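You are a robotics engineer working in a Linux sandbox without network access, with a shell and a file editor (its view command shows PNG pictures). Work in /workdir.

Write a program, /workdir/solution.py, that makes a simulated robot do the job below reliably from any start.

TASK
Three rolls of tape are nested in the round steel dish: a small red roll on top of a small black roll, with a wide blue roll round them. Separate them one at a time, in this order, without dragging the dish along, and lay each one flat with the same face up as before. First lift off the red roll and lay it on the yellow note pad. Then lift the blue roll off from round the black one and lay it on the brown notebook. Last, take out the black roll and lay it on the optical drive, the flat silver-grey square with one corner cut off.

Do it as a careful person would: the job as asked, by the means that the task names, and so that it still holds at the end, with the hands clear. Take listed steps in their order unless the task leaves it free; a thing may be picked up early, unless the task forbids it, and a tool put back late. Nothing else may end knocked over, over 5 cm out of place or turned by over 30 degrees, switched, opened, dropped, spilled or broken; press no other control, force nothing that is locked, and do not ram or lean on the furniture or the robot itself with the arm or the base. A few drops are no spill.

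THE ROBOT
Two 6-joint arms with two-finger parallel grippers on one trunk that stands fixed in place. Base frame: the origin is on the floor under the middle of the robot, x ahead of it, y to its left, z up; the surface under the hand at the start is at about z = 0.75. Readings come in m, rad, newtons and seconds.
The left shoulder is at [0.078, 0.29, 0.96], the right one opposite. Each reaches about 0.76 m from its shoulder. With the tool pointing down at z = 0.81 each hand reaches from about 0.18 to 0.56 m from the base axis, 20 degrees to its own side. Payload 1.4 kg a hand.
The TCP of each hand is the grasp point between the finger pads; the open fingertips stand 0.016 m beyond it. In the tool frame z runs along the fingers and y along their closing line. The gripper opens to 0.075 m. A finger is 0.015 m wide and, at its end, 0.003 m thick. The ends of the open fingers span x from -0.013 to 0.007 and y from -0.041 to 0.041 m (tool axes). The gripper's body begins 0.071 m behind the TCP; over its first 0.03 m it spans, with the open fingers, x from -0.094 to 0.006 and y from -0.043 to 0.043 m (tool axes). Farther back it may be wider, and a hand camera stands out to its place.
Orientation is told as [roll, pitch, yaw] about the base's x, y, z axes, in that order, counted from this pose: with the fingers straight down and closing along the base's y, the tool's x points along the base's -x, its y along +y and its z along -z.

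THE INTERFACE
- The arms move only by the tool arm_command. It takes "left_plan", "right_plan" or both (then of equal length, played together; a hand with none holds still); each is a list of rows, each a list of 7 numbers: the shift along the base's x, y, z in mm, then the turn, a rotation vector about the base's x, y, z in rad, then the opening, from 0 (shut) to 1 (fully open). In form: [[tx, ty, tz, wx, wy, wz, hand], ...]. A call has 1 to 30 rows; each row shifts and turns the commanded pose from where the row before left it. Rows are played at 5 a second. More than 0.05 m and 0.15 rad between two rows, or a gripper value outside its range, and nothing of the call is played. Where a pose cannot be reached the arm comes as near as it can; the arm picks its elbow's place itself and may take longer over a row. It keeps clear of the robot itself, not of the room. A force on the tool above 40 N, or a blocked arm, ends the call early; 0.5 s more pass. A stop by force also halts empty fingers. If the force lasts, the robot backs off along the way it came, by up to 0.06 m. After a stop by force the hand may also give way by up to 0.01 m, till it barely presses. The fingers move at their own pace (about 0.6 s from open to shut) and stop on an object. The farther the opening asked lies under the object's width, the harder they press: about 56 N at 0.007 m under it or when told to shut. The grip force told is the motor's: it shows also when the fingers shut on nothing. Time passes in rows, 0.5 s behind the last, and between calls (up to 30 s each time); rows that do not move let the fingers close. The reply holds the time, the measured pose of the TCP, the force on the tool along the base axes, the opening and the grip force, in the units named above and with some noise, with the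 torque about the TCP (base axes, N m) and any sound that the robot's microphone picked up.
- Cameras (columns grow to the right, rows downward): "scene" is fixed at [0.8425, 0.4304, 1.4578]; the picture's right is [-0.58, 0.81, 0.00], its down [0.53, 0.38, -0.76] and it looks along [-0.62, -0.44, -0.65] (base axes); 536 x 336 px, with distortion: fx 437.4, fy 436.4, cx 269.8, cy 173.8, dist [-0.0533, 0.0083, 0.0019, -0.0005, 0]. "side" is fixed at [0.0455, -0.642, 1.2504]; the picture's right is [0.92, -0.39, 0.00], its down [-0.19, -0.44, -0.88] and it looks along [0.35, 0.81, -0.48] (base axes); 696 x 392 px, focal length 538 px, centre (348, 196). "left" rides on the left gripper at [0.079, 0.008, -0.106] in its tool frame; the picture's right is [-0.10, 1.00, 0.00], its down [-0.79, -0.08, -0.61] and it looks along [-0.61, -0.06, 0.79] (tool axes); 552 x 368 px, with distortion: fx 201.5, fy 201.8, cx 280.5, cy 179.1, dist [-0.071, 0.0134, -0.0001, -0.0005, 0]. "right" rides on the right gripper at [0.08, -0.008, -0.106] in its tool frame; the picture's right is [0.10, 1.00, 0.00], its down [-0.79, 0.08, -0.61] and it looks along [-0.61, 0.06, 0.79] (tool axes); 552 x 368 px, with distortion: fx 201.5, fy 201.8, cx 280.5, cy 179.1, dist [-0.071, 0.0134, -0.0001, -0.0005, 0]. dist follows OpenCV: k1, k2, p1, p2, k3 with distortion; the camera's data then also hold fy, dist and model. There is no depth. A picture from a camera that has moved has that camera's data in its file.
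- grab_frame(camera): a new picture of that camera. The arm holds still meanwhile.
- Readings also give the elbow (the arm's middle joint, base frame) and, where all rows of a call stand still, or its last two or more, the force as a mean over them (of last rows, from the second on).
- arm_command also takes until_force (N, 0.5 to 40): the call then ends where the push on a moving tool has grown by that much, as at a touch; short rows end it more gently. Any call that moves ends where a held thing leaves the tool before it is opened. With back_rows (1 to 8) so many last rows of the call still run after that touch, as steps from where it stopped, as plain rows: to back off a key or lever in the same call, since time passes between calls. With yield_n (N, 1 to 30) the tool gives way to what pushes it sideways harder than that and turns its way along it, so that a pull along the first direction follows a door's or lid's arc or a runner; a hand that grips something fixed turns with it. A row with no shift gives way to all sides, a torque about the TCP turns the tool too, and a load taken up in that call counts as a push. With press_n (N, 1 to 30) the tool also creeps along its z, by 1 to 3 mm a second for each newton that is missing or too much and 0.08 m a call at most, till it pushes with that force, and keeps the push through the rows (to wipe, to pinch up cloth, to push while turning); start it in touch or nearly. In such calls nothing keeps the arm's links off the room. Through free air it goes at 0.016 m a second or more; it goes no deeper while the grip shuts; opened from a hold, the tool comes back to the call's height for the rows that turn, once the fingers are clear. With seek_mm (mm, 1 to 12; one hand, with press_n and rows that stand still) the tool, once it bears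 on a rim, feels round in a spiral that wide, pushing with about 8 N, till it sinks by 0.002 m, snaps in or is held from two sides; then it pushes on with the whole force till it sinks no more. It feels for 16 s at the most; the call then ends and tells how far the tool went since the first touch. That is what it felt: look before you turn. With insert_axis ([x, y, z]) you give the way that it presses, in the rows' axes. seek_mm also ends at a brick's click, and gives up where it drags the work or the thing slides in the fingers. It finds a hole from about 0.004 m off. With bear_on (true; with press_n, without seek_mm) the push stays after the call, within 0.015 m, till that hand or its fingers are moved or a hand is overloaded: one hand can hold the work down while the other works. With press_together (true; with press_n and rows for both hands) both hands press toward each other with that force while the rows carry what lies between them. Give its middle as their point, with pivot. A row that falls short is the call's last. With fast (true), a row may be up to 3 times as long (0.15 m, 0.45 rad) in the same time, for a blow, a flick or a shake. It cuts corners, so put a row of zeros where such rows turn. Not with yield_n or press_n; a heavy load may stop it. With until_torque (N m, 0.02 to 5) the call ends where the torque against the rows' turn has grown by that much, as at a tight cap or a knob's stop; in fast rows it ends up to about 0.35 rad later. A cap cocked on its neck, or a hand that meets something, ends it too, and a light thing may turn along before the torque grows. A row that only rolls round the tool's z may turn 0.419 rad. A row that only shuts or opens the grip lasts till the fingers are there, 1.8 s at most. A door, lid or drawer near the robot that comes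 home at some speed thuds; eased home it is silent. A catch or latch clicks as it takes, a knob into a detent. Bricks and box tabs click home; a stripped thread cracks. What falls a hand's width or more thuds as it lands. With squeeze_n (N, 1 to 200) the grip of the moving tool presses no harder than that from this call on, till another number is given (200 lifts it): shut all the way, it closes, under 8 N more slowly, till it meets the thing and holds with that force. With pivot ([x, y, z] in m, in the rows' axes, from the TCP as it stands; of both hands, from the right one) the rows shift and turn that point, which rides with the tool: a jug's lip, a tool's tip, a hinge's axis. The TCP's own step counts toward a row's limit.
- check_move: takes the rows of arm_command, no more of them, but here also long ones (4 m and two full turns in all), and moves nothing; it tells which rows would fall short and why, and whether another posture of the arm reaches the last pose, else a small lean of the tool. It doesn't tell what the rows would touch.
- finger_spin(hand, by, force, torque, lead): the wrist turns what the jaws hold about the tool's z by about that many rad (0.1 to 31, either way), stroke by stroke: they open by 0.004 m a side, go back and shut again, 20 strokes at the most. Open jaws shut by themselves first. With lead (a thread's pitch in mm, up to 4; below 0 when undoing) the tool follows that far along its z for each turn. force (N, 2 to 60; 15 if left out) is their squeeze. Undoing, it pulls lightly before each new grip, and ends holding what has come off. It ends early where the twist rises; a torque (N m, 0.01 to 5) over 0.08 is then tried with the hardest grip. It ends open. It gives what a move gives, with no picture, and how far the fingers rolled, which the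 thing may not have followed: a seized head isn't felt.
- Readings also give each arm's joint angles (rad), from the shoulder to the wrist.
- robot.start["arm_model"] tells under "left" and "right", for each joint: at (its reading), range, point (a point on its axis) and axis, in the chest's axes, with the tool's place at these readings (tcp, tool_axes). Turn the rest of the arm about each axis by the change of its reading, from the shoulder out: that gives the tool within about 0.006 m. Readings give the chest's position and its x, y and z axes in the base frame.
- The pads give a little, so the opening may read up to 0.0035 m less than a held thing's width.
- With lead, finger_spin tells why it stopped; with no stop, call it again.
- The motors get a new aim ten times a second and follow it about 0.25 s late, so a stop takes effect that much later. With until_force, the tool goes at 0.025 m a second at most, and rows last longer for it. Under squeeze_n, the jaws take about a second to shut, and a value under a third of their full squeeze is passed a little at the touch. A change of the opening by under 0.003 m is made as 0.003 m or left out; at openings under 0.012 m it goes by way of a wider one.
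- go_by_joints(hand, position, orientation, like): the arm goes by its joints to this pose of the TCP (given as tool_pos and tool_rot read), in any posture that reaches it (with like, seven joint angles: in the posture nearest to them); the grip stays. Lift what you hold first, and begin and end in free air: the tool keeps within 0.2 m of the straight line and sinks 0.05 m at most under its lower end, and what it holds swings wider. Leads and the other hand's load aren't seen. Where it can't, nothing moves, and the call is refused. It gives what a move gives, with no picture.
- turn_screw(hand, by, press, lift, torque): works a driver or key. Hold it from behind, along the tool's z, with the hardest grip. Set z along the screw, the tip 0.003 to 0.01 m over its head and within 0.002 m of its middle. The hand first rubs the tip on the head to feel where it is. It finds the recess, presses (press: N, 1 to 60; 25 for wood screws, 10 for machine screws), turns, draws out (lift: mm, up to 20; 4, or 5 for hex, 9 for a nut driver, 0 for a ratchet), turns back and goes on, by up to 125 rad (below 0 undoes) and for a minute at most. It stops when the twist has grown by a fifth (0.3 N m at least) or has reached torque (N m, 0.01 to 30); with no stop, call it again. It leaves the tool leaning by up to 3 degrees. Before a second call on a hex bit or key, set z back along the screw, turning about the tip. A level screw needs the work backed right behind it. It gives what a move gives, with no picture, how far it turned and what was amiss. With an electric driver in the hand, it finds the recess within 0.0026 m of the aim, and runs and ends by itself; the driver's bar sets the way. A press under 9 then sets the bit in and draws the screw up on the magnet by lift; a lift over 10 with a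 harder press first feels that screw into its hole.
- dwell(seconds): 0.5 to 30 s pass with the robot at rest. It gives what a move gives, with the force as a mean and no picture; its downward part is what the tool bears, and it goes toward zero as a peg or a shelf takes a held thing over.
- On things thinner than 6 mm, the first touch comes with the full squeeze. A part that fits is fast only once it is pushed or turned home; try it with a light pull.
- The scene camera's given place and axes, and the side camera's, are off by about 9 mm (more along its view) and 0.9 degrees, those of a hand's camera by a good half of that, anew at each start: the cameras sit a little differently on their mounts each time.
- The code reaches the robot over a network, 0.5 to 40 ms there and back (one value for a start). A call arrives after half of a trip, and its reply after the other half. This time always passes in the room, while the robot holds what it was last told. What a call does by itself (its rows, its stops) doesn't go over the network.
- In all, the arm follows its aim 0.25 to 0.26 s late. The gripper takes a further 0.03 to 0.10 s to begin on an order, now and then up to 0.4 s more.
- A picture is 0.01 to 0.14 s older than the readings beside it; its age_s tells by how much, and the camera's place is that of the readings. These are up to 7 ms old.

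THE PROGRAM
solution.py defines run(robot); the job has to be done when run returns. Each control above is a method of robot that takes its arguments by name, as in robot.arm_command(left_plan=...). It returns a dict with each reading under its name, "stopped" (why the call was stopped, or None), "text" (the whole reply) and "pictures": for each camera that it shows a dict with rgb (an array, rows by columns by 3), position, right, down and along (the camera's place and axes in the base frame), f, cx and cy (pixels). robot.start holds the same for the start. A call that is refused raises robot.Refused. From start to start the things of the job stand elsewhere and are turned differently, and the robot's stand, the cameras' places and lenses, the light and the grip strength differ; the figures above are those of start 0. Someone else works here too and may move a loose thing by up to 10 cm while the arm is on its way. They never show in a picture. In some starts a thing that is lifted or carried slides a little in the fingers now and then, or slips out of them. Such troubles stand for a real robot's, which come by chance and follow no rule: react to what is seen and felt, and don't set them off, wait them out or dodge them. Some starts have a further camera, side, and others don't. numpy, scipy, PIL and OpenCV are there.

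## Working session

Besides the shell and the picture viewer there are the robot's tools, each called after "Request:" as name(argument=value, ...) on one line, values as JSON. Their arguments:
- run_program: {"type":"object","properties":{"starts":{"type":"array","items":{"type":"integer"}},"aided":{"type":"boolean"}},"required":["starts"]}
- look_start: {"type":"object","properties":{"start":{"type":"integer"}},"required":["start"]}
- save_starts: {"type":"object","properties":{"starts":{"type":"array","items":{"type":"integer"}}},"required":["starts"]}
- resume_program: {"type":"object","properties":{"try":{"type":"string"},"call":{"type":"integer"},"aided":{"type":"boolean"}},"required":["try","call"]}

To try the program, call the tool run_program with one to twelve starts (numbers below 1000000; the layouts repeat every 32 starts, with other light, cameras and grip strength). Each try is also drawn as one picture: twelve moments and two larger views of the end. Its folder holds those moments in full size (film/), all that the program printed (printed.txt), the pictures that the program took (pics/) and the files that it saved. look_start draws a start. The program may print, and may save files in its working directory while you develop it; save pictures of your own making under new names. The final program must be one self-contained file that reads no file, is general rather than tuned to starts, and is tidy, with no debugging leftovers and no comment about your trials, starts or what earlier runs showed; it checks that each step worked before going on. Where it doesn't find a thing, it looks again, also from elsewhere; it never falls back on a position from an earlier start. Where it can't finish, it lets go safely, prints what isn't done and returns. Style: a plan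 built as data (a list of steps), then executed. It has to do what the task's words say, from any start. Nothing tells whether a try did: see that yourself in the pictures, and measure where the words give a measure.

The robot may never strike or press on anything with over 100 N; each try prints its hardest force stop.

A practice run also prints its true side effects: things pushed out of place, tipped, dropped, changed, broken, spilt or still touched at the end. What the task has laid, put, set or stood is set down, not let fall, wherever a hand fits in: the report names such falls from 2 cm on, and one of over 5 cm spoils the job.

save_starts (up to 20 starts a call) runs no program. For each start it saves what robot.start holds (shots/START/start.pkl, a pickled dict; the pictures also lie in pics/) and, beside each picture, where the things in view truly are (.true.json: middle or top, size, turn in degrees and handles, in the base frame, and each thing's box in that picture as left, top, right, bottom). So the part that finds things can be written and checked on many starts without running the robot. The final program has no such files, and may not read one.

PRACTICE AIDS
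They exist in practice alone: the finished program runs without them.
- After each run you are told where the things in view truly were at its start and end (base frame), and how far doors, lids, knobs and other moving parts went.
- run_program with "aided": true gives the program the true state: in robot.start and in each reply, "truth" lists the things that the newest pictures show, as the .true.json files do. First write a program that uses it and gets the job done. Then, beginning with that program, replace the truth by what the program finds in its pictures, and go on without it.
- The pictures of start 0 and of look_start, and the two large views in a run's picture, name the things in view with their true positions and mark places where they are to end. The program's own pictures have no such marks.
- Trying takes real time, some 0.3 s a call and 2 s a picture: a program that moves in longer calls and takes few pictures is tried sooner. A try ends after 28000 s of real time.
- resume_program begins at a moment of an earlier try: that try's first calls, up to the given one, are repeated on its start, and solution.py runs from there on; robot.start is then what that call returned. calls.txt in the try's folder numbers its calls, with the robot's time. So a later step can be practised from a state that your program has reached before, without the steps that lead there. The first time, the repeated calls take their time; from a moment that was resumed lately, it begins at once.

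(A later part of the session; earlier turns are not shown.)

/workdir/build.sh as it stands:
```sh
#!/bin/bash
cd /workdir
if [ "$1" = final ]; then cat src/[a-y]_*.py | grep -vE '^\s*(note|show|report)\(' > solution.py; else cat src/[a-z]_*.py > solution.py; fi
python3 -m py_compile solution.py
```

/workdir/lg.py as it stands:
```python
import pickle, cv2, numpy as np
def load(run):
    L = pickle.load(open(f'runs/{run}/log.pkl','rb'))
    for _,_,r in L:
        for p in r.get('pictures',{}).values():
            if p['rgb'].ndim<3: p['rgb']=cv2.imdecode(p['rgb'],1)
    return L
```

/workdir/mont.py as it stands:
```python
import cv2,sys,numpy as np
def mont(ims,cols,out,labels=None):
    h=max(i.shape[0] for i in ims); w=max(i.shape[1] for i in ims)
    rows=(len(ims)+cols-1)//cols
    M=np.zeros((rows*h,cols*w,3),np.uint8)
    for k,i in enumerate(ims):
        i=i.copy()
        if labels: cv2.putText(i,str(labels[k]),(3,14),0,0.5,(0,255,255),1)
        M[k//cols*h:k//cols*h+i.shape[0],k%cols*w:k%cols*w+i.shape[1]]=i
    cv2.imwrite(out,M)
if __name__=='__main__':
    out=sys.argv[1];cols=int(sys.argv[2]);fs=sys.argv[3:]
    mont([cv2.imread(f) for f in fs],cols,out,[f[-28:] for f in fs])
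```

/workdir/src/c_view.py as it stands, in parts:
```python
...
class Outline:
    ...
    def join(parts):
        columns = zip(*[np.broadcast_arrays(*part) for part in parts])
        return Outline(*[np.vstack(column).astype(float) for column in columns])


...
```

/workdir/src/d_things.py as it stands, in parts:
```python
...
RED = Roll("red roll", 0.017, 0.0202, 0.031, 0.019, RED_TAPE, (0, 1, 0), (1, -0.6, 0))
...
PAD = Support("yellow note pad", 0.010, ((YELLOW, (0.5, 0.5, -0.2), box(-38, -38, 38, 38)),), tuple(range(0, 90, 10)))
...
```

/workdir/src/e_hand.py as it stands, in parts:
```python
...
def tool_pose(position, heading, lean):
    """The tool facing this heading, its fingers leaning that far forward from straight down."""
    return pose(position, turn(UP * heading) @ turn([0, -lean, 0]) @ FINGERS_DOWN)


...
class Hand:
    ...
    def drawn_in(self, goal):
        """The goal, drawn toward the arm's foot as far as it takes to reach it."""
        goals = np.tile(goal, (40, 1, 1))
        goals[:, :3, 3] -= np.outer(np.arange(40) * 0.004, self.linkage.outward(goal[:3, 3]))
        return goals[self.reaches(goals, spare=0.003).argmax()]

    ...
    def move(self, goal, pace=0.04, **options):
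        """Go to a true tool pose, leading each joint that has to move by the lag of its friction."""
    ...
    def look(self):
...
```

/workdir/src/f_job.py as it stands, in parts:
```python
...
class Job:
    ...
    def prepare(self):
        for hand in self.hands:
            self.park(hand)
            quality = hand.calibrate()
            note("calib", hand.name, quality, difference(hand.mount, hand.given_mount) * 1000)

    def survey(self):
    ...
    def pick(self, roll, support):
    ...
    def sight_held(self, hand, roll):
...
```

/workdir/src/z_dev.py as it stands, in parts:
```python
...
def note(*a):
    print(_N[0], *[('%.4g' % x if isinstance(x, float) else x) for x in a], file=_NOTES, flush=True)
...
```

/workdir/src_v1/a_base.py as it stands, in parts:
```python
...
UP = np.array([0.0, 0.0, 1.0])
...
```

Request:
run_program(starts=[11], aided=true)

```text
start 11: the program ran to its end; ended at 89 s after 97 calls; force stops 0; side effects: none; picture: runs/010_start11/film.png
truly, at the start (base frame, m): insulating tape middle [0.4, -0.04, 0.792], turned -90.0 degrees; sticky notes middle [0.398, -0.305, 0.755], turned 18.0 degrees; masking tape middle [0.4, -0.04, 0.776], turned -90.0 degrees; brown notebook middle [0.585, -0.011, 0.753], turned 125.0 degrees; insulating tape middle [0.4, -0.04, 0.773], turned -90.0 degrees; optical drive middle [0.384, 0.239, 0.756], turned -79.0 degrees; steel parts dish middle [0.4, -0.04, 0.771], turned -90.0 degrees; brown notebook cover middle [0.585, -0.011, 0.758], turned to -0.0 degrees (shut 0.0, open 180.0)
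truly, at the end (base frame, m): insulating tape middle [0.4, -0.04, 0.792], turned -90.0 degrees; sticky notes middle [0.398, -0.305, 0.755], turned 18.0 degrees; masking tape middle [0.4, -0.04, 0.776], turned -90.0 degrees; brown notebook middle [0.585, -0.011, 0.753], turned 125.0 degrees; insulating tape middle [0.4, -0.04, 0.773], turned -90.0 degrees; optical drive middle [0.384, 0.239, 0.756], turned -79.0 degrees; steel parts dish middle [0.4, -0.04, 0.771], turned -90.0 degrees; brown notebook cover middle [0.585, -0.011, 0.758], turned to -0.0 degrees (shut 0.0, open 180.0); usb charger middle [0.754, -0.138, 0.764], turned 124.0 degrees; white usb plug middle [0.792, -0.113, 0.764], turned 124.0 degrees; crumpled tissue middle [0.817, 0.164, 0.76]
truly, parts that move: brown notebook cover turns from 0 (shut) to 180 (open) degrees: -0 at the start, -0 to -0 on the way, -0 at the end; green notebook cover turns from 0 (shut) to 180 (open) degrees: -0 at the start, -0 to -0 on the way, -0 at the end
0 ['0.5/0.1', '0.5/0.1', '0.4/0.1', '0.3/0.1'] [0.026, 0.036, 0.022, 0.036, 0.029]
1 ['0.4/0.2', '0.4/0.2', '0.4/0.2', '0.3/0.1'] [0.022, 0.032, 0.042, 0.022, 0.049]
2 ['0.6/0.3', '0.5/0.3', '0.6/0.2', '0.4/0.1'] [0.019, 0.029, 0.049, 0.019, 0.035]
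3 ['0.4/0.2', '0.4/0.2', '0.4/0.2', '0.3/0.1'] [0.042, 0.019, 0.039, 0.019, 0.035]
4 ['0.1/0.1', '0.1/0.1', '0.2/0.1', '0.1/0.1'] [0.03, 0.04, 0.027, 0.04, 0.033]
5 ['0.5/0.2', '0.5/0.2', '0.5/0.2', '0.4/0.2'] [0.029, 0.039, 0.025, 0.039, 0.022]
6 ['0.3/0.2', '0.3/0.2', '0.3/0.1', '0.2/0.1'] [0.04, 0.04, 0.026, 0.04, 0.033]
7 ['0.1/0.1', '0.1/0.1', '0.1/0.1', '0.1/0.1'] [0.029, 0.039, 0.026, 0.039, 0.032]
8 ['0.4/0.2', '0.4/0.2', '0.4/0.2', '0.3/0.1'] [0.037, 0.037, 0.024, 0.037, 0.02]
9 ['0.3/0.1', '0.3/0.1', '0.3/0.1', '0.2/0.1'] [0.018, 0.028, 0.038, 0.018, 0.044]
10 ['0.2/0.2', '0.2/0.2', '0.2/0.2', '0.2/0.2'] [0.03, 0.04, 0.027, 0.04, 0.033]
11 ['0.5/0.2', '0.6/0.2', '0.5/0.2', '0.4/0.1'] [0.024, 0.034, 0.02, 0.024, 0.04]
```

```bash
cd /workdir; cat > solution.py <<'E'
import cv2, numpy as np
def run(robot):
    def g():
        p = robot.grab_frame(camera='right')['pictures']['right']
        return cv2.cvtColor(p['rgb'], cv2.COLOR_RGB2GRAY), p
    def d(a, b):
        f = cv2.calcOpticalFlowFarneback(a[0], b[0], None, 0.5, 5, 25, 5, 7, 1.5, 0)[20:150]
        return '%.1f/%.1f' % (np.percentile(np.linalg.norm(f, axis=2), 80), 1000 * np.linalg.norm(np.subtract(a[1]['position'], b[1]['position'])))
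    ims = [g(), g(), g(), g()]
    robot.dwell(seconds=0.5); ims.append(g())
    robot.dwell(seconds=1.5); ims.append(g())
    print([d(x, ims[-1]) for x in ims[:-1]], [x[1]['age_s'] for x in ims])
E
```

```text
(no output)
```

Request:
resume_program(try="009_start11", call=58, aided=true)

```text
start 11: the program ran to its end; ended at 76 s after 8 calls; force stops 0; side effects: masking tape is still touched; picture: runs/011_start11/film.png
truly, at the start (base frame, m): insulating tape middle [0.4, -0.04, 0.792], turned -90.0 degrees; sticky notes middle [0.398, -0.305, 0.755], turned 18.0 degrees; masking tape middle [0.4, -0.04, 0.776], turned -90.0 degrees; brown notebook middle [0.585, -0.011, 0.753], turned 125.0 degrees; insulating tape middle [0.4, -0.04, 0.773], turned -90.0 degrees; optical drive middle [0.384, 0.239, 0.756], turned -79.0 degrees; steel parts dish middle [0.4, -0.04, 0.771], turned -90.0 degrees; brown notebook cover middle [0.585, -0.011, 0.758], turned to -0.0 degrees (shut 0.0, open 180.0)
truly, at the end (base frame, m): insulating tape middle [0.398, -0.306, 0.769], turned -133.0 degrees; sticky notes middle [0.398, -0.305, 0.755], turned 19.0 degrees; masking tape middle [0.566, -0.003, 0.817], turned -96.0 degrees; brown notebook middle [0.585, -0.011, 0.753], turned 125.0 degrees; insulating tape middle [0.399, -0.041, 0.773], turned -89.0 degrees; optical drive middle [0.384, 0.239, 0.756], turned -79.0 degrees; brown notebook cover middle [0.585, -0.011, 0.758], turned to -0.0 degrees (shut 0.0, open 180.0); steel parts dish middle [0.4, -0.04, 0.771], turned -90.0 degrees; usb charger middle [0.754, -0.138, 0.764], turned 124.0 degrees; white usb plug middle [0.792, -0.113, 0.764], turned 124.0 degrees; crumpled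 tissue middle [0.817, 0.164, 0.76]; white charging cable middle [0.905, -0.097, 0.753]; black usb plug middle [0.861, -0.238, 0.753], turned 178.0 degrees; black usb cable middle [0.911, -0.178, 0.752]; cross head screwdriver middle [0.767, 0.257, 0.758], turned -102.0 degrees; green notebook cover middle [0.739, -0.386, 0.757], turned to -0.0 degrees (shut 0.0, open 180.0)
truly, parts that move: brown notebook cover turns from 0 (shut) to 180 (open) degrees: -0 at the start, -0 to -0 on the way, -0 at the end; green notebook cover turns from 0 (shut) to 180 (open) degrees: -0 at the start, -0 to -0 on the way, -0 at the end
['19.5/2.3', '19.9/2.2', '20.1/2.1', '19.0/1.8', '18.9/1.7'] [0.027, 0.037, 0.047, 0.034, 0.047, 0.03]
```

```bash
cd /workdir; python3 - <<'E'
from lg import *
np.set_printoptions(precision=4,suppress=True,linewidth=200)
for run,ns in (('009_start11',(57,59,61,63)),('009_start15',(58,60,62,64)),('009_start16',(64,66,68,69))):
  L=load(run)
  for n in ns:
    name,k,r=L[n]
    print(run,n,k,[(t['centre'],t['yaw'],t['tilt'],t.get('box')) for t in r['truth'] if t['name']=='masking tape'])
import glob
from mont import mont
fs=sorted(glob.glob('runs/011_start11/pics/*right.png')); print(fs)
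ims=[cv2.imread(f) for f in fs]
print([round(float(np.abs(np.float32(a)-b).mean()),2) for a,b in zip(ims,ims[1:])])
E
cat runs/011_start11/calls.txt | tail -n 12
```

```text
009_start11 57 {'camera': 'right'} [([0.446, 0.049, 0.813], -75.0, 1, None)]
009_start11 59 {'camera': 'right'} [([0.549, -0.01, 0.79], -96.0, 6, None)]
009_start11 61 {'camera': 'scene'} [([0.566, -0.003, 0.817], -96.0, 1, None)]
009_start11 63 {'camera': 'right'} [([0.566, -0.003, 0.817], -96.0, 1, None)]
009_start15 58 {'camera': 'right'} [([0.455, 0.075, 0.818], -111.0, 1, None)]
009_start15 60 {'camera': 'right'} [([0.558, -0.053, 0.809], -134.0, 2, None)]
009_start15 62 {'camera': 'scene'} [([0.558, -0.053, 0.809], -134.0, 2, None)]
009_start15 64 {'camera': 'right'} [([0.558, -0.053, 0.809], -134.0, 2, None)]
009_start16 64 {'camera': 'left'} [([0.586, 0.156, 0.819], -79.0, 2, None)]
009_start16 66 {'camera': 'left'} [([0.527, 0.017, 0.817], -78.0, 1, None)]
009_start16 68 {'camera': 'scene'} [([0.527, 0.017, 0.817], -78.0, 1, None)]
009_start16 69 {'camera': 'left'} [([0.527, 0.017, 0.817], -78.0, 1, None)]
['runs/011_start11/pics/071_right.png', 'runs/011_start11/pics/072_right.png', 'runs/011_start11/pics/073_right.png', 'runs/011_start11/pics/074_right.png', 'runs/011_start11/pics/076_right.png', 'runs/011_start11/pics/078_right.png']
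[5.96, 0.84, 2.87, 30.19, 23.57]
55 67.6 s grab_frame
56 70.0 s arm_command
57 70.0 s grab_frame
58 72.8 s arm_command
59 72.8 s grab_frame
60 72.8 s grab_frame
61 72.8 s grab_frame
62 72.8 s grab_frame
63 73.8 s dwell
64 73.8 s grab_frame
65 75.8 s dwell
66 75.8 s grab_frame
```

```bash
cd /workdir; cat > solution.py <<'E'
import numpy as np, time
def run(robot):
    for i in range(26):
        r = robot.grab_frame(camera='right'); p = r['pictures']['right']
        print(i, np.round(p['position'], 4).tolist(), [(t['centre'], t['tilt']) for t in r['truth'] if t['name'] == 'masking tape'])
        time.sleep(0.06 if i < 16 else 0.3)
E
```

```text
(no output)
```

Request:
resume_program(try="009_start11", call=58, aided=true)

```text
start 11: the program ran to its end; ended at 77 s after 26 calls; force stops 0; side effects: masking tape is still touched; picture: runs/012_start11/film.png
truly, at the start (base frame, m): insulating tape middle [0.4, -0.04, 0.792], turned -90.0 degrees; sticky notes middle [0.398, -0.305, 0.755], turned 18.0 degrees; masking tape middle [0.4, -0.04, 0.776], turned -90.0 degrees; brown notebook middle [0.585, -0.011, 0.753], turned 125.0 degrees; insulating tape middle [0.4, -0.04, 0.773], turned -90.0 degrees; optical drive middle [0.384, 0.239, 0.756], turned -79.0 degrees; steel parts dish middle [0.4, -0.04, 0.771], turned -90.0 degrees; brown notebook cover middle [0.585, -0.011, 0.758], turned to -0.0 degrees (shut 0.0, open 180.0)
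truly, at the end (base frame, m): insulating tape middle [0.398, -0.306, 0.769], turned -133.0 degrees; sticky notes middle [0.398, -0.305, 0.755], turned 19.0 degrees; masking tape middle [0.565, -0.003, 0.817], turned -98.0 degrees; brown notebook middle [0.585, -0.011, 0.753], turned 125.0 degrees; insulating tape middle [0.399, -0.041, 0.773], turned -89.0 degrees; optical drive middle [0.384, 0.239, 0.756], turned -79.0 degrees; brown notebook cover middle [0.585, -0.011, 0.758], turned to -0.0 degrees (shut 0.0, open 180.0); steel parts dish middle [0.4, -0.04, 0.771], turned -90.0 degrees; usb charger middle [0.754, -0.138, 0.764], turned 124.0 degrees; white usb plug middle [0.792, -0.113, 0.764], turned 124.0 degrees; crumpled tissue middle [0.817, 0.164, 0.76]; white charging cable middle [0.905, -0.097, 0.753]; black usb plug middle [0.861, -0.238, 0.753], turned 178.0 degrees; black usb cable middle [0.911, -0.178, 0.752]; cross head screwdriver middle [0.767, 0.257, 0.758], turned -102.0 degrees; green notebook cover middle [0.739, -0.386, 0.757], turned to -0.0 degrees (shut 0.0, open 180.0)
truly, parts that move: brown notebook cover turns from 0 (shut) to 180 (open) degrees: -0 at the start, -0 to -0 on the way, -0 at the end; green notebook cover turns from 0 (shut) to 180 (open) degrees: -0 at the start, -0 to -0 on the way, -0 at the end
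0 [0.494, -0.1019, 0.8977] [([0.55, -0.009, 0.79], 4)]
1 [0.4938, -0.102, 0.8966] [([0.551, -0.009, 0.791], 4)]
2 [0.4935, -0.1022, 0.8964] [([0.552, -0.008, 0.792], 4)]
3 [0.4934, -0.1023, 0.8965] [([0.553, -0.008, 0.794], 4)]
4 [0.4934, -0.1023, 0.8967] [([0.554, -0.007, 0.796], 3)]
5 [0.4935, -0.1022, 0.8968] [([0.555, -0.007, 0.799], 3)]
6 [0.4935, -0.1022, 0.8968] [([0.557, -0.006, 0.801], 2)]
7 [0.4935, -0.1022, 0.8967] [([0.558, -0.005, 0.803], 2)]
8 [0.4934, -0.1023, 0.8967] [([0.559, -0.005, 0.805], 2)]
9 [0.4934, -0.1023, 0.8967] [([0.56, -0.004, 0.807], 1)]
10 [0.4934, -0.1023, 0.8967] [([0.562, -0.004, 0.809], 1)]
11 [0.4934, -0.1023, 0.8967] [([0.563, -0.003, 0.811], 1)]
12 [0.4934, -0.1023, 0.8966] [([0.564, -0.003, 0.813], 1)]
13 [0.4934, -0.1023, 0.8967] [([0.565, -0.002, 0.815], 1)]
14 [0.4934, -0.1023, 0.8967] [([0.566, -0.002, 0.817], 1)]
15 [0.4938, -0.1021, 0.8972] [([0.567, -0.001, 0.819], 1)]
16 [0.4945, -0.1017, 0.898] [([0.568, -0.001, 0.82], 2)]
17 [0.4972, -0.1012, 0.8976] [([0.566, -0.002, 0.815], 1)]
18 [0.4939, -0.103, 0.895] [([0.564, -0.004, 0.814], 1)]
19 [0.4949, -0.1023, 0.8967] [([0.565, -0.003, 0.817], 1)]
20 [0.4949, -0.1023, 0.8967] [([0.565, -0.003, 0.817], 1)]
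21 [0.4949, -0.1023, 0.8967] [([0.565, -0.003, 0.817], 1)]
22 [0.4949, -0.1023, 0.8967] [([0.565, -0.003, 0.817], 1)]
23 [0.4949, -0.1024, 0.8967] [([0.565, -0.003, 0.817], 1)]
24 [0.495, -0.1024, 0.8967] [([0.565, -0.003, 0.817], 1)]
25 [0.495, -0.1024, 0.8967] [([0.565, -0.003, 0.817], 1)]
```

```bash
cd /workdir; ./build.sh; cat >> solution.py <<'E'
import time
def _run(robot):
    global LEANS
    job = Job(robot); job.prepare(); job.survey()
    LEANS = np.radians([30.])
    h = job.pick(RED, PAD); job.sight_held(h, RED)
    out = []
    def sample_(tag, n=5, dt=0.4):
        row = []
        for i in range(n):
            v = h.look()
            t = [t for t in _TRUTH['now'] if t['name'] == 'insulating tape']
            p = (h.tool @ job.held)[:3, 3] - 0.0095 * UP
            t = min(t, key=lambda t: np.linalg.norm(p - t['centre']))
            row.append((np.array(t['centre']) - p) * 1000)
            if i < n - 1: time.sleep(dt)
        note('X', tag, h.angles.round(2), ' '.join(str(r.round().astype(int)) for r in row), np.array(_LOG[-n-1][2]['right_force']))
    def at(r, b, z=0.87): return tool_pose(h.linkage.foot + [r * np.cos(b), r * np.sin(b), z], b, np.radians(30))
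    h.move(at(0.45, 0.5), 0.025); sample_('start')
    for r in (0.52, 0.56, 0.58, 0.595):
        for pace in (0.025, 0.012):
            h.move(at(r, 0.5), pace); sample_('out %.3f %.3f' % (r, pace))
            h.move(at(0.45, 0.5), pace); sample_('back')
    for b in (0.8, 0.5, 0.2, 0.5):
        h.move(at(0.53, b), 0.025); sample_('bearing %.1f' % b, 3)
    for b in (0.5, 0.49, 0.48, 0.47, 0.46, 0.45, 0.46, 0.47, 0.48, 0.49, 0.5):
        h.move(at(0.53, b), 0.025); sample_('bearing %.2f' % b, 1)
    for z in (0.86, 0.85, 0.84, 0.85, 0.86, 0.87):
        h.move(at(0.53, 0.5, z), 0.025); sample_('z %.2f' % z, 1)
    for r in (0.52, 0.51, 0.50, 0.51, 0.52, 0.53):
        h.move(at(r, 0.5), 0.025); sample_('r %.2f' % r, 1)
E
```

```text
(no output)
```

Request:
run_program(starts=[11], aided=true)

```text
start 11: the program ran to its end; ended at 152 s after 189 calls; force stops 0; side effects: insulating tape is still touched; picture: runs/013_start11/film.png
truly, at the start (base frame, m): insulating tape middle [0.4, -0.04, 0.792], turned -90.0 degrees; sticky notes middle [0.398, -0.305, 0.755], turned 18.0 degrees; masking tape middle [0.4, -0.04, 0.776], turned -90.0 degrees; brown notebook middle [0.585, -0.011, 0.753], turned 125.0 degrees; insulating tape middle [0.4, -0.04, 0.773], turned -90.0 degrees; optical drive middle [0.384, 0.239, 0.756], turned -79.0 degrees; steel parts dish middle [0.4, -0.04, 0.771], turned -90.0 degrees; brown notebook cover middle [0.585, -0.011, 0.758], turned to -0.0 degrees (shut 0.0, open 180.0)
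truly, at the end (base frame, m): insulating tape middle [0.535, -0.052, 0.857], turned -106.0 degrees; sticky notes middle [0.398, -0.305, 0.755], turned 18.0 degrees; masking tape middle [0.4, -0.04, 0.776], turned -90.0 degrees; brown notebook middle [0.585, -0.011, 0.753], turned 125.0 degrees; insulating tape middle [0.4, -0.04, 0.773], turned -90.0 degrees; optical drive middle [0.384, 0.239, 0.756], turned -79.0 degrees; brown notebook cover middle [0.585, -0.011, 0.758], turned to -0.0 degrees (shut 0.0, open 180.0); steel parts dish middle [0.4, -0.04, 0.771], turned -90.0 degrees; usb charger middle [0.754, -0.138, 0.764], turned 124.0 degrees; white usb plug middle [0.792, -0.113, 0.764], turned 124.0 degrees; crumpled tissue middle [0.817, 0.164, 0.76]; black usb plug middle [0.861, -0.238, 0.753], turned 178.0 degrees; white charging cable middle [0.905, -0.097, 0.753]; green notebook cover middle [0.739, -0.386, 0.757], turned to -0.0 degrees (shut 0.0, open 180.0); green notebook middle [0.739, -0.385, 0.753], turned -94.0 degrees; black usb cable middle [0.911, -0.178, 0.752]
truly, parts that move: brown notebook cover turns from 0 (shut) to 180 (open) degrees: -0 at the start, -0 to -0 on the way, -0 at the end; green notebook cover turns from 0 (shut) to 180 (open) degrees: -0 at the start, -0 to -0 on the way, -0 at the end
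```

```bash
cd /workdir; grep -E ' X |!!' runs/013_start11/notes.txt | cut -c1-190
```

```text
31 X start [0.49 0.39 1.83 0.34 1.54 0.  ] [  1 -10   0] [  1 -10   0] [  1 -10   0] [  1 -10   0] [  1 -10   0] [-3.1 -1.8  0.1]
37 X out 0.520 0.025 [0.49 0.64 1.43 0.48 1.54 0.  ] [ 2 -9  0] [ 2 -9  0] [ 2 -9  0] [ 2 -9  0] [ 2 -9  0] [-5.7 -2.7 -2.1]
43 X back [0.49 0.41 1.82 0.35 1.54 0.01] [ 1 -9 -1] [ 1 -9 -1] [ 1 -9 -1] [ 1 -9 -1] [ 1 -9 -1] [ 3.5  2.4 -0.5]
49 X out 0.520 0.012 [0.49 0.64 1.44 0.47 1.54 0.  ] [  3 -12  -1] [  3 -12  -1] [  3 -11  -1] [  3 -11  -1] [  3 -11  -1] [-4.4 -3.5 -1.7]
55 X back [0.49 0.41 1.81 0.35 1.54 0.  ] [  2 -10   0] [  2 -10   0] [  2 -10   0] [  2 -10   0] [  2 -10   0] [ 3.1  2.4 -0.9]
61 X out 0.560 0.025 [0.49 0.81 1.15 0.6  1.54 0.  ] [  3 -12   0] [  3 -12   0] [  3 -12   0] [  3 -12   0] [  3 -12   0] [-5.3 -3.1 -1.5]
67 X back [0.49 0.41 1.82 0.35 1.54 0.  ] [  2 -12  -1] [  2 -12  -1] [  2 -12  -1] [  2 -12  -1] [  2 -12  -1] [ 4.7  2.1 -0.5]
73 X out 0.560 0.012 [0.49 0.81 1.14 0.6  1.54 0.  ] [  3 -12   0] [  3 -11   0] [  3 -11   0] [  3 -11  -1] [  3 -11  -1] [-5.5 -3.3 -1.8]
79 X back [0.49 0.41 1.81 0.35 1.54 0.  ] [  2 -10   0] [  2 -10   0] [  2 -10   0] [  2 -10   0] [  2 -10   0] [3.8 2.  0.7]
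85 X out 0.580 0.025 [0.49 0.92 0.95 0.68 1.54 0.  ] [  2 -11   0] [  2 -11  -1] [  2 -11  -1] [  2 -11  -1] [  2 -11  -1] [-12.8  -7.6  -2. ]
91 X back [0.49 0.41 1.81 0.35 1.54 0.  ] [  2 -10   0] [  2 -10   0] [  2 -10   0] [  2 -10   0] [  2 -10   0] [ 4.9  3.  -0.3]
97 X out 0.580 0.012 [0.49 0.92 0.95 0.68 1.54 0.  ] [  4 -10  -1] [  4 -10  -1] [  4 -10  -1] [  4 -10  -1] [  4 -10  -1] [-6.4 -4.2 -1.4]
103 X back [0.49 0.41 1.82 0.35 1.54 0.  ] [ 3 -9  0] [  3 -10   0] [  3 -10   0] [  3 -10   0] [  3 -10   0] [3.6 2.4 0.3]
109 X out 0.595 0.025 [0.49 1.02 0.76 0.77 1.54 0.  ] [  3 -12  -1] [  3 -12  -1] [  3 -11  -1] [  3 -11  -1] [  3 -11  -1] [-6.6 -3.4 -0.3]
115 X back [0.49 0.41 1.82 0.35 1.54 0.  ] [ 3 -9  0] [ 3 -9  0] [ 3 -9  0] [ 3 -9  0] [ 3 -9  0] [ 3.7  2.8 -0.3]
121 X out 0.595 0.012 [0.49 1.01 0.78 0.76 1.54 0.  ] [  3 -11  -1] [  3 -11  -1] [  3 -11  -1] [  3 -11  -1] [  3 -11  -1] [-8.6 -4.  -2.2]
127 X back [0.49 0.41 1.82 0.35 1.54 0.  ] [ 3 -9  0] [ 3 -9  0] [ 3 -9  0] [ 3 -9  0] [ 3 -9  0] [ 4.1  1.7 -1.5]
131 X bearing 0.8 [0.79 0.67 1.39 0.49 1.56 0.  ] [  8 -15  -2] [  8 -15  -2] [  8 -15  -2] [-3.8 -4.8 -0.6]
135 X bearing 0.5 [0.5  0.68 1.36 0.51 1.55 0.  ] [ 3 -9  0] [ 3 -9  0] [ 3 -9  0] [-1.8  0.2 -0.1]
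139 X bearing 0.2 [0.19 0.69 1.34 0.53 1.53 0.01] [ 1 -3  1] [ 1 -3  1] [ 1 -3  1] [-3.2 -0.7 -1.2]
143 X bearing 0.5 [0.49 0.7  1.35 0.51 1.54 0.01] [  4 -11   0] [  4 -11   0] [  4 -11   0] [4.  2.  0.8]
145 X bearing 0.50 [0.49 0.7  1.35 0.51 1.54 0.  ] [  4 -11  -1] [ 3.   1.2 -1.9]
147 X bearing 0.49 [0.48 0.69 1.37 0.49 1.55 0.  ] [ 3 -8 -1] [ 2.3  1.9 -1.4]
149 X bearing 0.48 [0.47 0.69 1.36 0.52 1.54 0.01] [ 2 -8 -1] [ 1.6  1.3 -1.7]
151 X bearing 0.47 [0.46 0.69 1.36 0.51 1.54 0.01] [ 3 -7  0] [-2.7  0.2  1.4]
153 X bearing 0.46 [0.45 0.69 1.36 0.5  1.54 0.  ] [ 2 -8  1] [-5.1 -1.7 -0.1]
155 X bearing 0.45 [0.44 0.69 1.36 0.51 1.54 0.  ] [ 2 -7  0] [-5.6 -1.7 -0.9]
157 X bearing 0.46 [0.44 0.69 1.35 0.51 1.54 0.  ] [  3 -10   0] [-3.  -2.2  0. ]
159 X bearing 0.47 [0.47 0.69 1.36 0.51 1.54 0.01] [  3 -11   0] [-1.  -0.9  0.8]
161 X bearing 0.48 [0.47 0.69 1.36 0.51 1.54 0.  ] [  4 -11  -1] [ 2.2  0.9 -1. ]
163 X bearing 0.49 [0.48 0.69 1.35 0.5  1.54 0.01] [  4 -11  -1] [ 1.4  0.  -0.8]
165 X bearing 0.50 [0.49 0.69 1.36 0.5  1.54 0.  ] [  3 -11  -1] [4.4 1.2 1. ]
167 X z 0.86 [0.49 0.7  1.39 0.46 1.54 0.  ] [  4 -11   0] [0.4 0.4 0.8]
169 X z 0.85 [0.49 0.72 1.4  0.44 1.54 0.  ] [  3 -10   0] [-0.1  0.2  2. ]
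171 X z 0.84 [0.49 0.73 1.41 0.42 1.55 0.01] [  3 -10   1] [0.8 0.7 1.2]
173 X z 0.85 [0.49 0.72 1.41 0.44 1.54 0.  ] [  3 -10  -1] [ 1.   0.5 -2.2]
175 X z 0.86 [0.49 0.7  1.36 0.48 1.54 0.  ] [  4 -10  -1] [ 1.1  0.4 -2.9]
177 X z 0.87 [0.49 0.69 1.35 0.51 1.55 0.  ] [ 3 -9 -1] [ 0.6  1.  -2.2]
179 X r 0.52 [0.49 0.65 1.41 0.49 1.54 0.  ] [ 3 -9 -1] [ 4.7  1.5 -1.1]
181 X r 0.51 [0.49 0.61 1.5  0.45 1.54 0.  ] [ 3 -9 -1] [ 4.6  2.7 -0.1]
183 X r 0.50 [0.49 0.57 1.54 0.44 1.54 0.  ] [ 3 -9 -1] [ 4.5  2.5 -0.2]
185 X r 0.51 [0.49 0.61 1.49 0.46 1.54 0.  ] [ 3 -9  0] [-4.  -2.6 -0.2]
187 X r 0.52 [0.49 0.65 1.43 0.48 1.55 0.  ] [  4 -10   0] [-5.2 -2.8 -1.1]
189 X r 0.53 [0.49 0.69 1.35 0.51 1.54 0.  ] [ 4 -9  1] [-4.7 -2.9  1. ]
```

```bash
cd /workdir; python3 - <<'E'
from lg import *
np.set_printoptions(precision=2,suppress=True,linewidth=200)
for run,h,ns in (('008_start3','left',(74,78,80)),('009_start15','right',(57,59)),('009_start16','left',(63,65)),('009_start12','right',(61,63)),('009_start14','right',(64,66,76))):
    L=load(run)
    for n in ns:
        r=L[n][2]
        if 'clock' in r and L[n][0]=='arm_command': print(run,n,len(L[n][1][h+'_plan']),np.array(r[h+'_joint angles']),np.array(r[h+'_tool_pos']),np.array(r[h+'_tool_rot']))
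print(np.array(L[0][2]['arm_model']['left']['range']).T)
E
./build.sh; cat >> solution.py <<'E'
import time
def _run(robot):
    global LEANS
    job = Job(robot); job.prepare(); job.survey()
    LEANS = np.radians([25.])
    h = job.pick(RED, PAD); job.sight_held(h, RED)
    def err():
        h.look()
        p = (h.tool @ job.held)[:3, 3] - 0.0095 * UP
        t = min([t for t in _TRUTH['now'] if t['name'] == 'insulating tape'], key=lambda t: np.linalg.norm(p - t['centre']))
        return (np.array(t['centre']) - p) * 1000
    def sample_(tag):
        a = err(); time.sleep(2.5); b = err()
        note('X', tag, 'elbow %.2f' % h.angles[2], 'creep', (a - b).round().astype(int), 'rest', b.round().astype(int))
    def at(r, b, z=0.86): return tool_pose(h.linkage.foot + [r * np.cos(b), r * np.sin(b), z], b, np.radians(25))
    b = 0.5 * (1 if h.name == 'right' else -1)
    far = np.linalg.norm((h.drawn_in(at(0.68, b))[:3, 3] - h.linkage.foot)[:2])
    h.move(at(0.42, b), 0.025)
    for back in (0.03, 0.018, 0.01, 0.004, 0):
        for pace in (0.04, 0.015):
            h.move(at(far - back, b), pace); sample_('out -%.3f %.3f' % (back, pace))
            h.move(at(0.42, b), pace); sample_('  in           ')
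E
```

```text
008_start3 74 7 [ 0.61  1.19  0.    0.69  0.97  1.53 -0.17] [ 0.51 -0.01  0.8 ] [ 0.01 -0.29 -0.79]
008_start3 78 3 [ 0.61  1.13  0.    0.47  1.26  1.53 -0.17] [ 0.5  -0.    0.88] [ 0.01 -0.29 -0.79]
008_start3 80 6 [0.81 0.35 0.   1.82 0.65 1.58 0.  ] [0.32 0.03 0.88] [ 0.01 -0.32 -0.81]
009_start15 57 7 [0.69 1.05 0.   0.81 1.   1.65 0.35] [0.47 0.04 0.84] [ 0.03 -0.29  0.33]
009_start15 59 11 [0.39 1.24 0.   0.46 1.21 1.68 0.44] [ 0.56 -0.09  0.83] [ 0.01 -0.26 -0.06]
009_start16 63 17 [ 0.34  1.04  0.    0.81  0.96  1.47 -0.21] [0.56 0.11 0.84] [-0.03 -0.35 -0.57]
009_start16 65 11 [0.65 1.2  0.   0.5  1.09 1.59 0.08] [ 0.5  -0.04  0.84] [-0.01 -0.35 -0.57]
009_start12 61 12 [0.55 0.57 0.   1.82 0.08 1.63 0.1 ] [ 0.48 -0.05  0.83] [ 0.02 -0.67  0.43]
009_start12 63 10 [ 0.33  1.03  0.    0.96  0.51  1.32 -0.29] [ 0.62 -0.08  0.84] [ 0.02 -0.68  0.69]
009_start14 64 8 [0.5  0.99 0.   0.94 0.94 1.57 0.  ] [ 0.51 -0.06  0.83] [ 0.   -0.27  0.49]
009_start14 66 10 [0.26 1.29 0.   0.35 1.23 1.61 0.17] [ 0.58 -0.16  0.83] [ 0.01 -0.27  0.09]
009_start14 76 3 [0.26 1.3  0.   0.5  1.09 1.61 0.17] [ 0.59 -0.16  0.79] [ 0.   -0.26  0.08]
[[-2.58 -1.54  0.    0.03 -1.54  0.03 -2.06]
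 [ 3.02  2.06  0.    3.05  1.54  3.11  2.06]]
```

Request:
run_program(starts=[11], aided=true)

```text
start 11: the program ran to its end; ended at 146 s after 85 calls; force stops 0; side effects: insulating tape is still touched; picture: runs/014_start11/film.png
truly, at the start (base frame, m): insulating tape middle [0.4, -0.04, 0.792], turned -90.0 degrees; sticky notes middle [0.398, -0.305, 0.755], turned 18.0 degrees; masking tape middle [0.4, -0.04, 0.776], turned -90.0 degrees; brown notebook middle [0.585, -0.011, 0.753], turned 125.0 degrees; insulating tape middle [0.4, -0.04, 0.773], turned -90.0 degrees; optical drive middle [0.384, 0.239, 0.756], turned -79.0 degrees; steel parts dish middle [0.4, -0.04, 0.771], turned -90.0 degrees; brown notebook cover middle [0.585, -0.011, 0.758], turned to -0.0 degrees (shut 0.0, open 180.0)
truly, at the end (base frame, m): insulating tape middle [0.437, -0.104, 0.836], turned -109.0 degrees; sticky notes middle [0.398, -0.305, 0.755], turned 18.0 degrees; masking tape middle [0.4, -0.04, 0.776], turned -90.0 degrees; brown notebook middle [0.585, -0.011, 0.753], turned 125.0 degrees; insulating tape middle [0.4, -0.04, 0.773], turned -90.0 degrees; optical drive middle [0.384, 0.239, 0.756], turned -79.0 degrees; steel parts dish middle [0.4, -0.04, 0.771], turned -90.0 degrees; brown notebook cover middle [0.585, -0.011, 0.758], turned to -0.0 degrees (shut 0.0, open 180.0); usb charger middle [0.754, -0.138, 0.764], turned 124.0 degrees; white usb plug middle [0.792, -0.113, 0.764], turned 124.0 degrees; green notebook cover middle [0.739, -0.386, 0.757], turned to -0.0 degrees (shut 0.0, open 180.0); green notebook middle [0.739, -0.385, 0.753], turned -94.0 degrees
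truly, parts that move: brown notebook cover turns from 0 (shut) to 180 (open) degrees: -0 at the start, -0 to -0 on the way, -0 at the end; green notebook cover turns from 0 (shut) to 180 (open) degrees: -0 at the start, -0 to -0 on the way, -0 at the end
```

```bash
cd /workdir; grep -E ' X |!!' $(ls -d runs/*_start11 | tail -n 1)/notes.txt | cut -c1-170
```

```text
28 X out -0.030 0.040 elbow 0.95 creep [0 0 0] rest [  5 -10  -1]
31 X   in            elbow 1.87 creep [0 0 0] rest [ 4 -8  0]
34 X out -0.030 0.015 elbow 0.95 creep [0 0 0] rest [  4 -10   0]
37 X   in            elbow 1.87 creep [0 0 0] rest [ 4 -9  0]
40 X out -0.018 0.040 elbow 0.79 creep [ 0 -1  0] rest [  4 -10  -1]
43 X   in            elbow 1.88 creep [0 0 0] rest [ 3 -8  1]
46 X out -0.018 0.015 elbow 0.80 creep [0 0 0] rest [  4 -10  -1]
49 X   in            elbow 1.87 creep [0 0 0] rest [ 4 -9  0]
52 X out -0.010 0.040 elbow 0.67 creep [ -9  -5 -14] rest [  3 -10  -1]
55 X   in            elbow 1.87 creep [0 0 1] rest [ 4 -8  0]
58 X out -0.010 0.015 elbow 0.68 creep [0 0 0] rest [  3 -11  -2]
61 X   in            elbow 1.87 creep [0 0 0] rest [ 4 -9  0]
64 X out -0.004 0.040 elbow 0.59 creep [-17  -9 -29] rest [  1 -12  -2]
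67 X   in            elbow 1.86 creep [15  8 14] rest [ 4 -9  0]
70 X out -0.004 0.015 elbow 0.57 creep [ -8  -4 -14] rest [  1 -12  -2]
73 X   in            elbow 1.87 creep [0 0 0] rest [ 4 -9  1]
76 X out -0.000 0.040 elbow 0.48 creep [-16  -9 -34] rest [ -3 -14  -3]
79 X   in            elbow 1.87 creep [45 24 49] rest [ 4 -8  0]
82 X out -0.000 0.015 elbow 0.42 creep [-20 -10 -40] rest [ -6 -15  -4]
85 X   in            elbow 1.86 creep [14  8 14] rest [ 4 -9  0]
```

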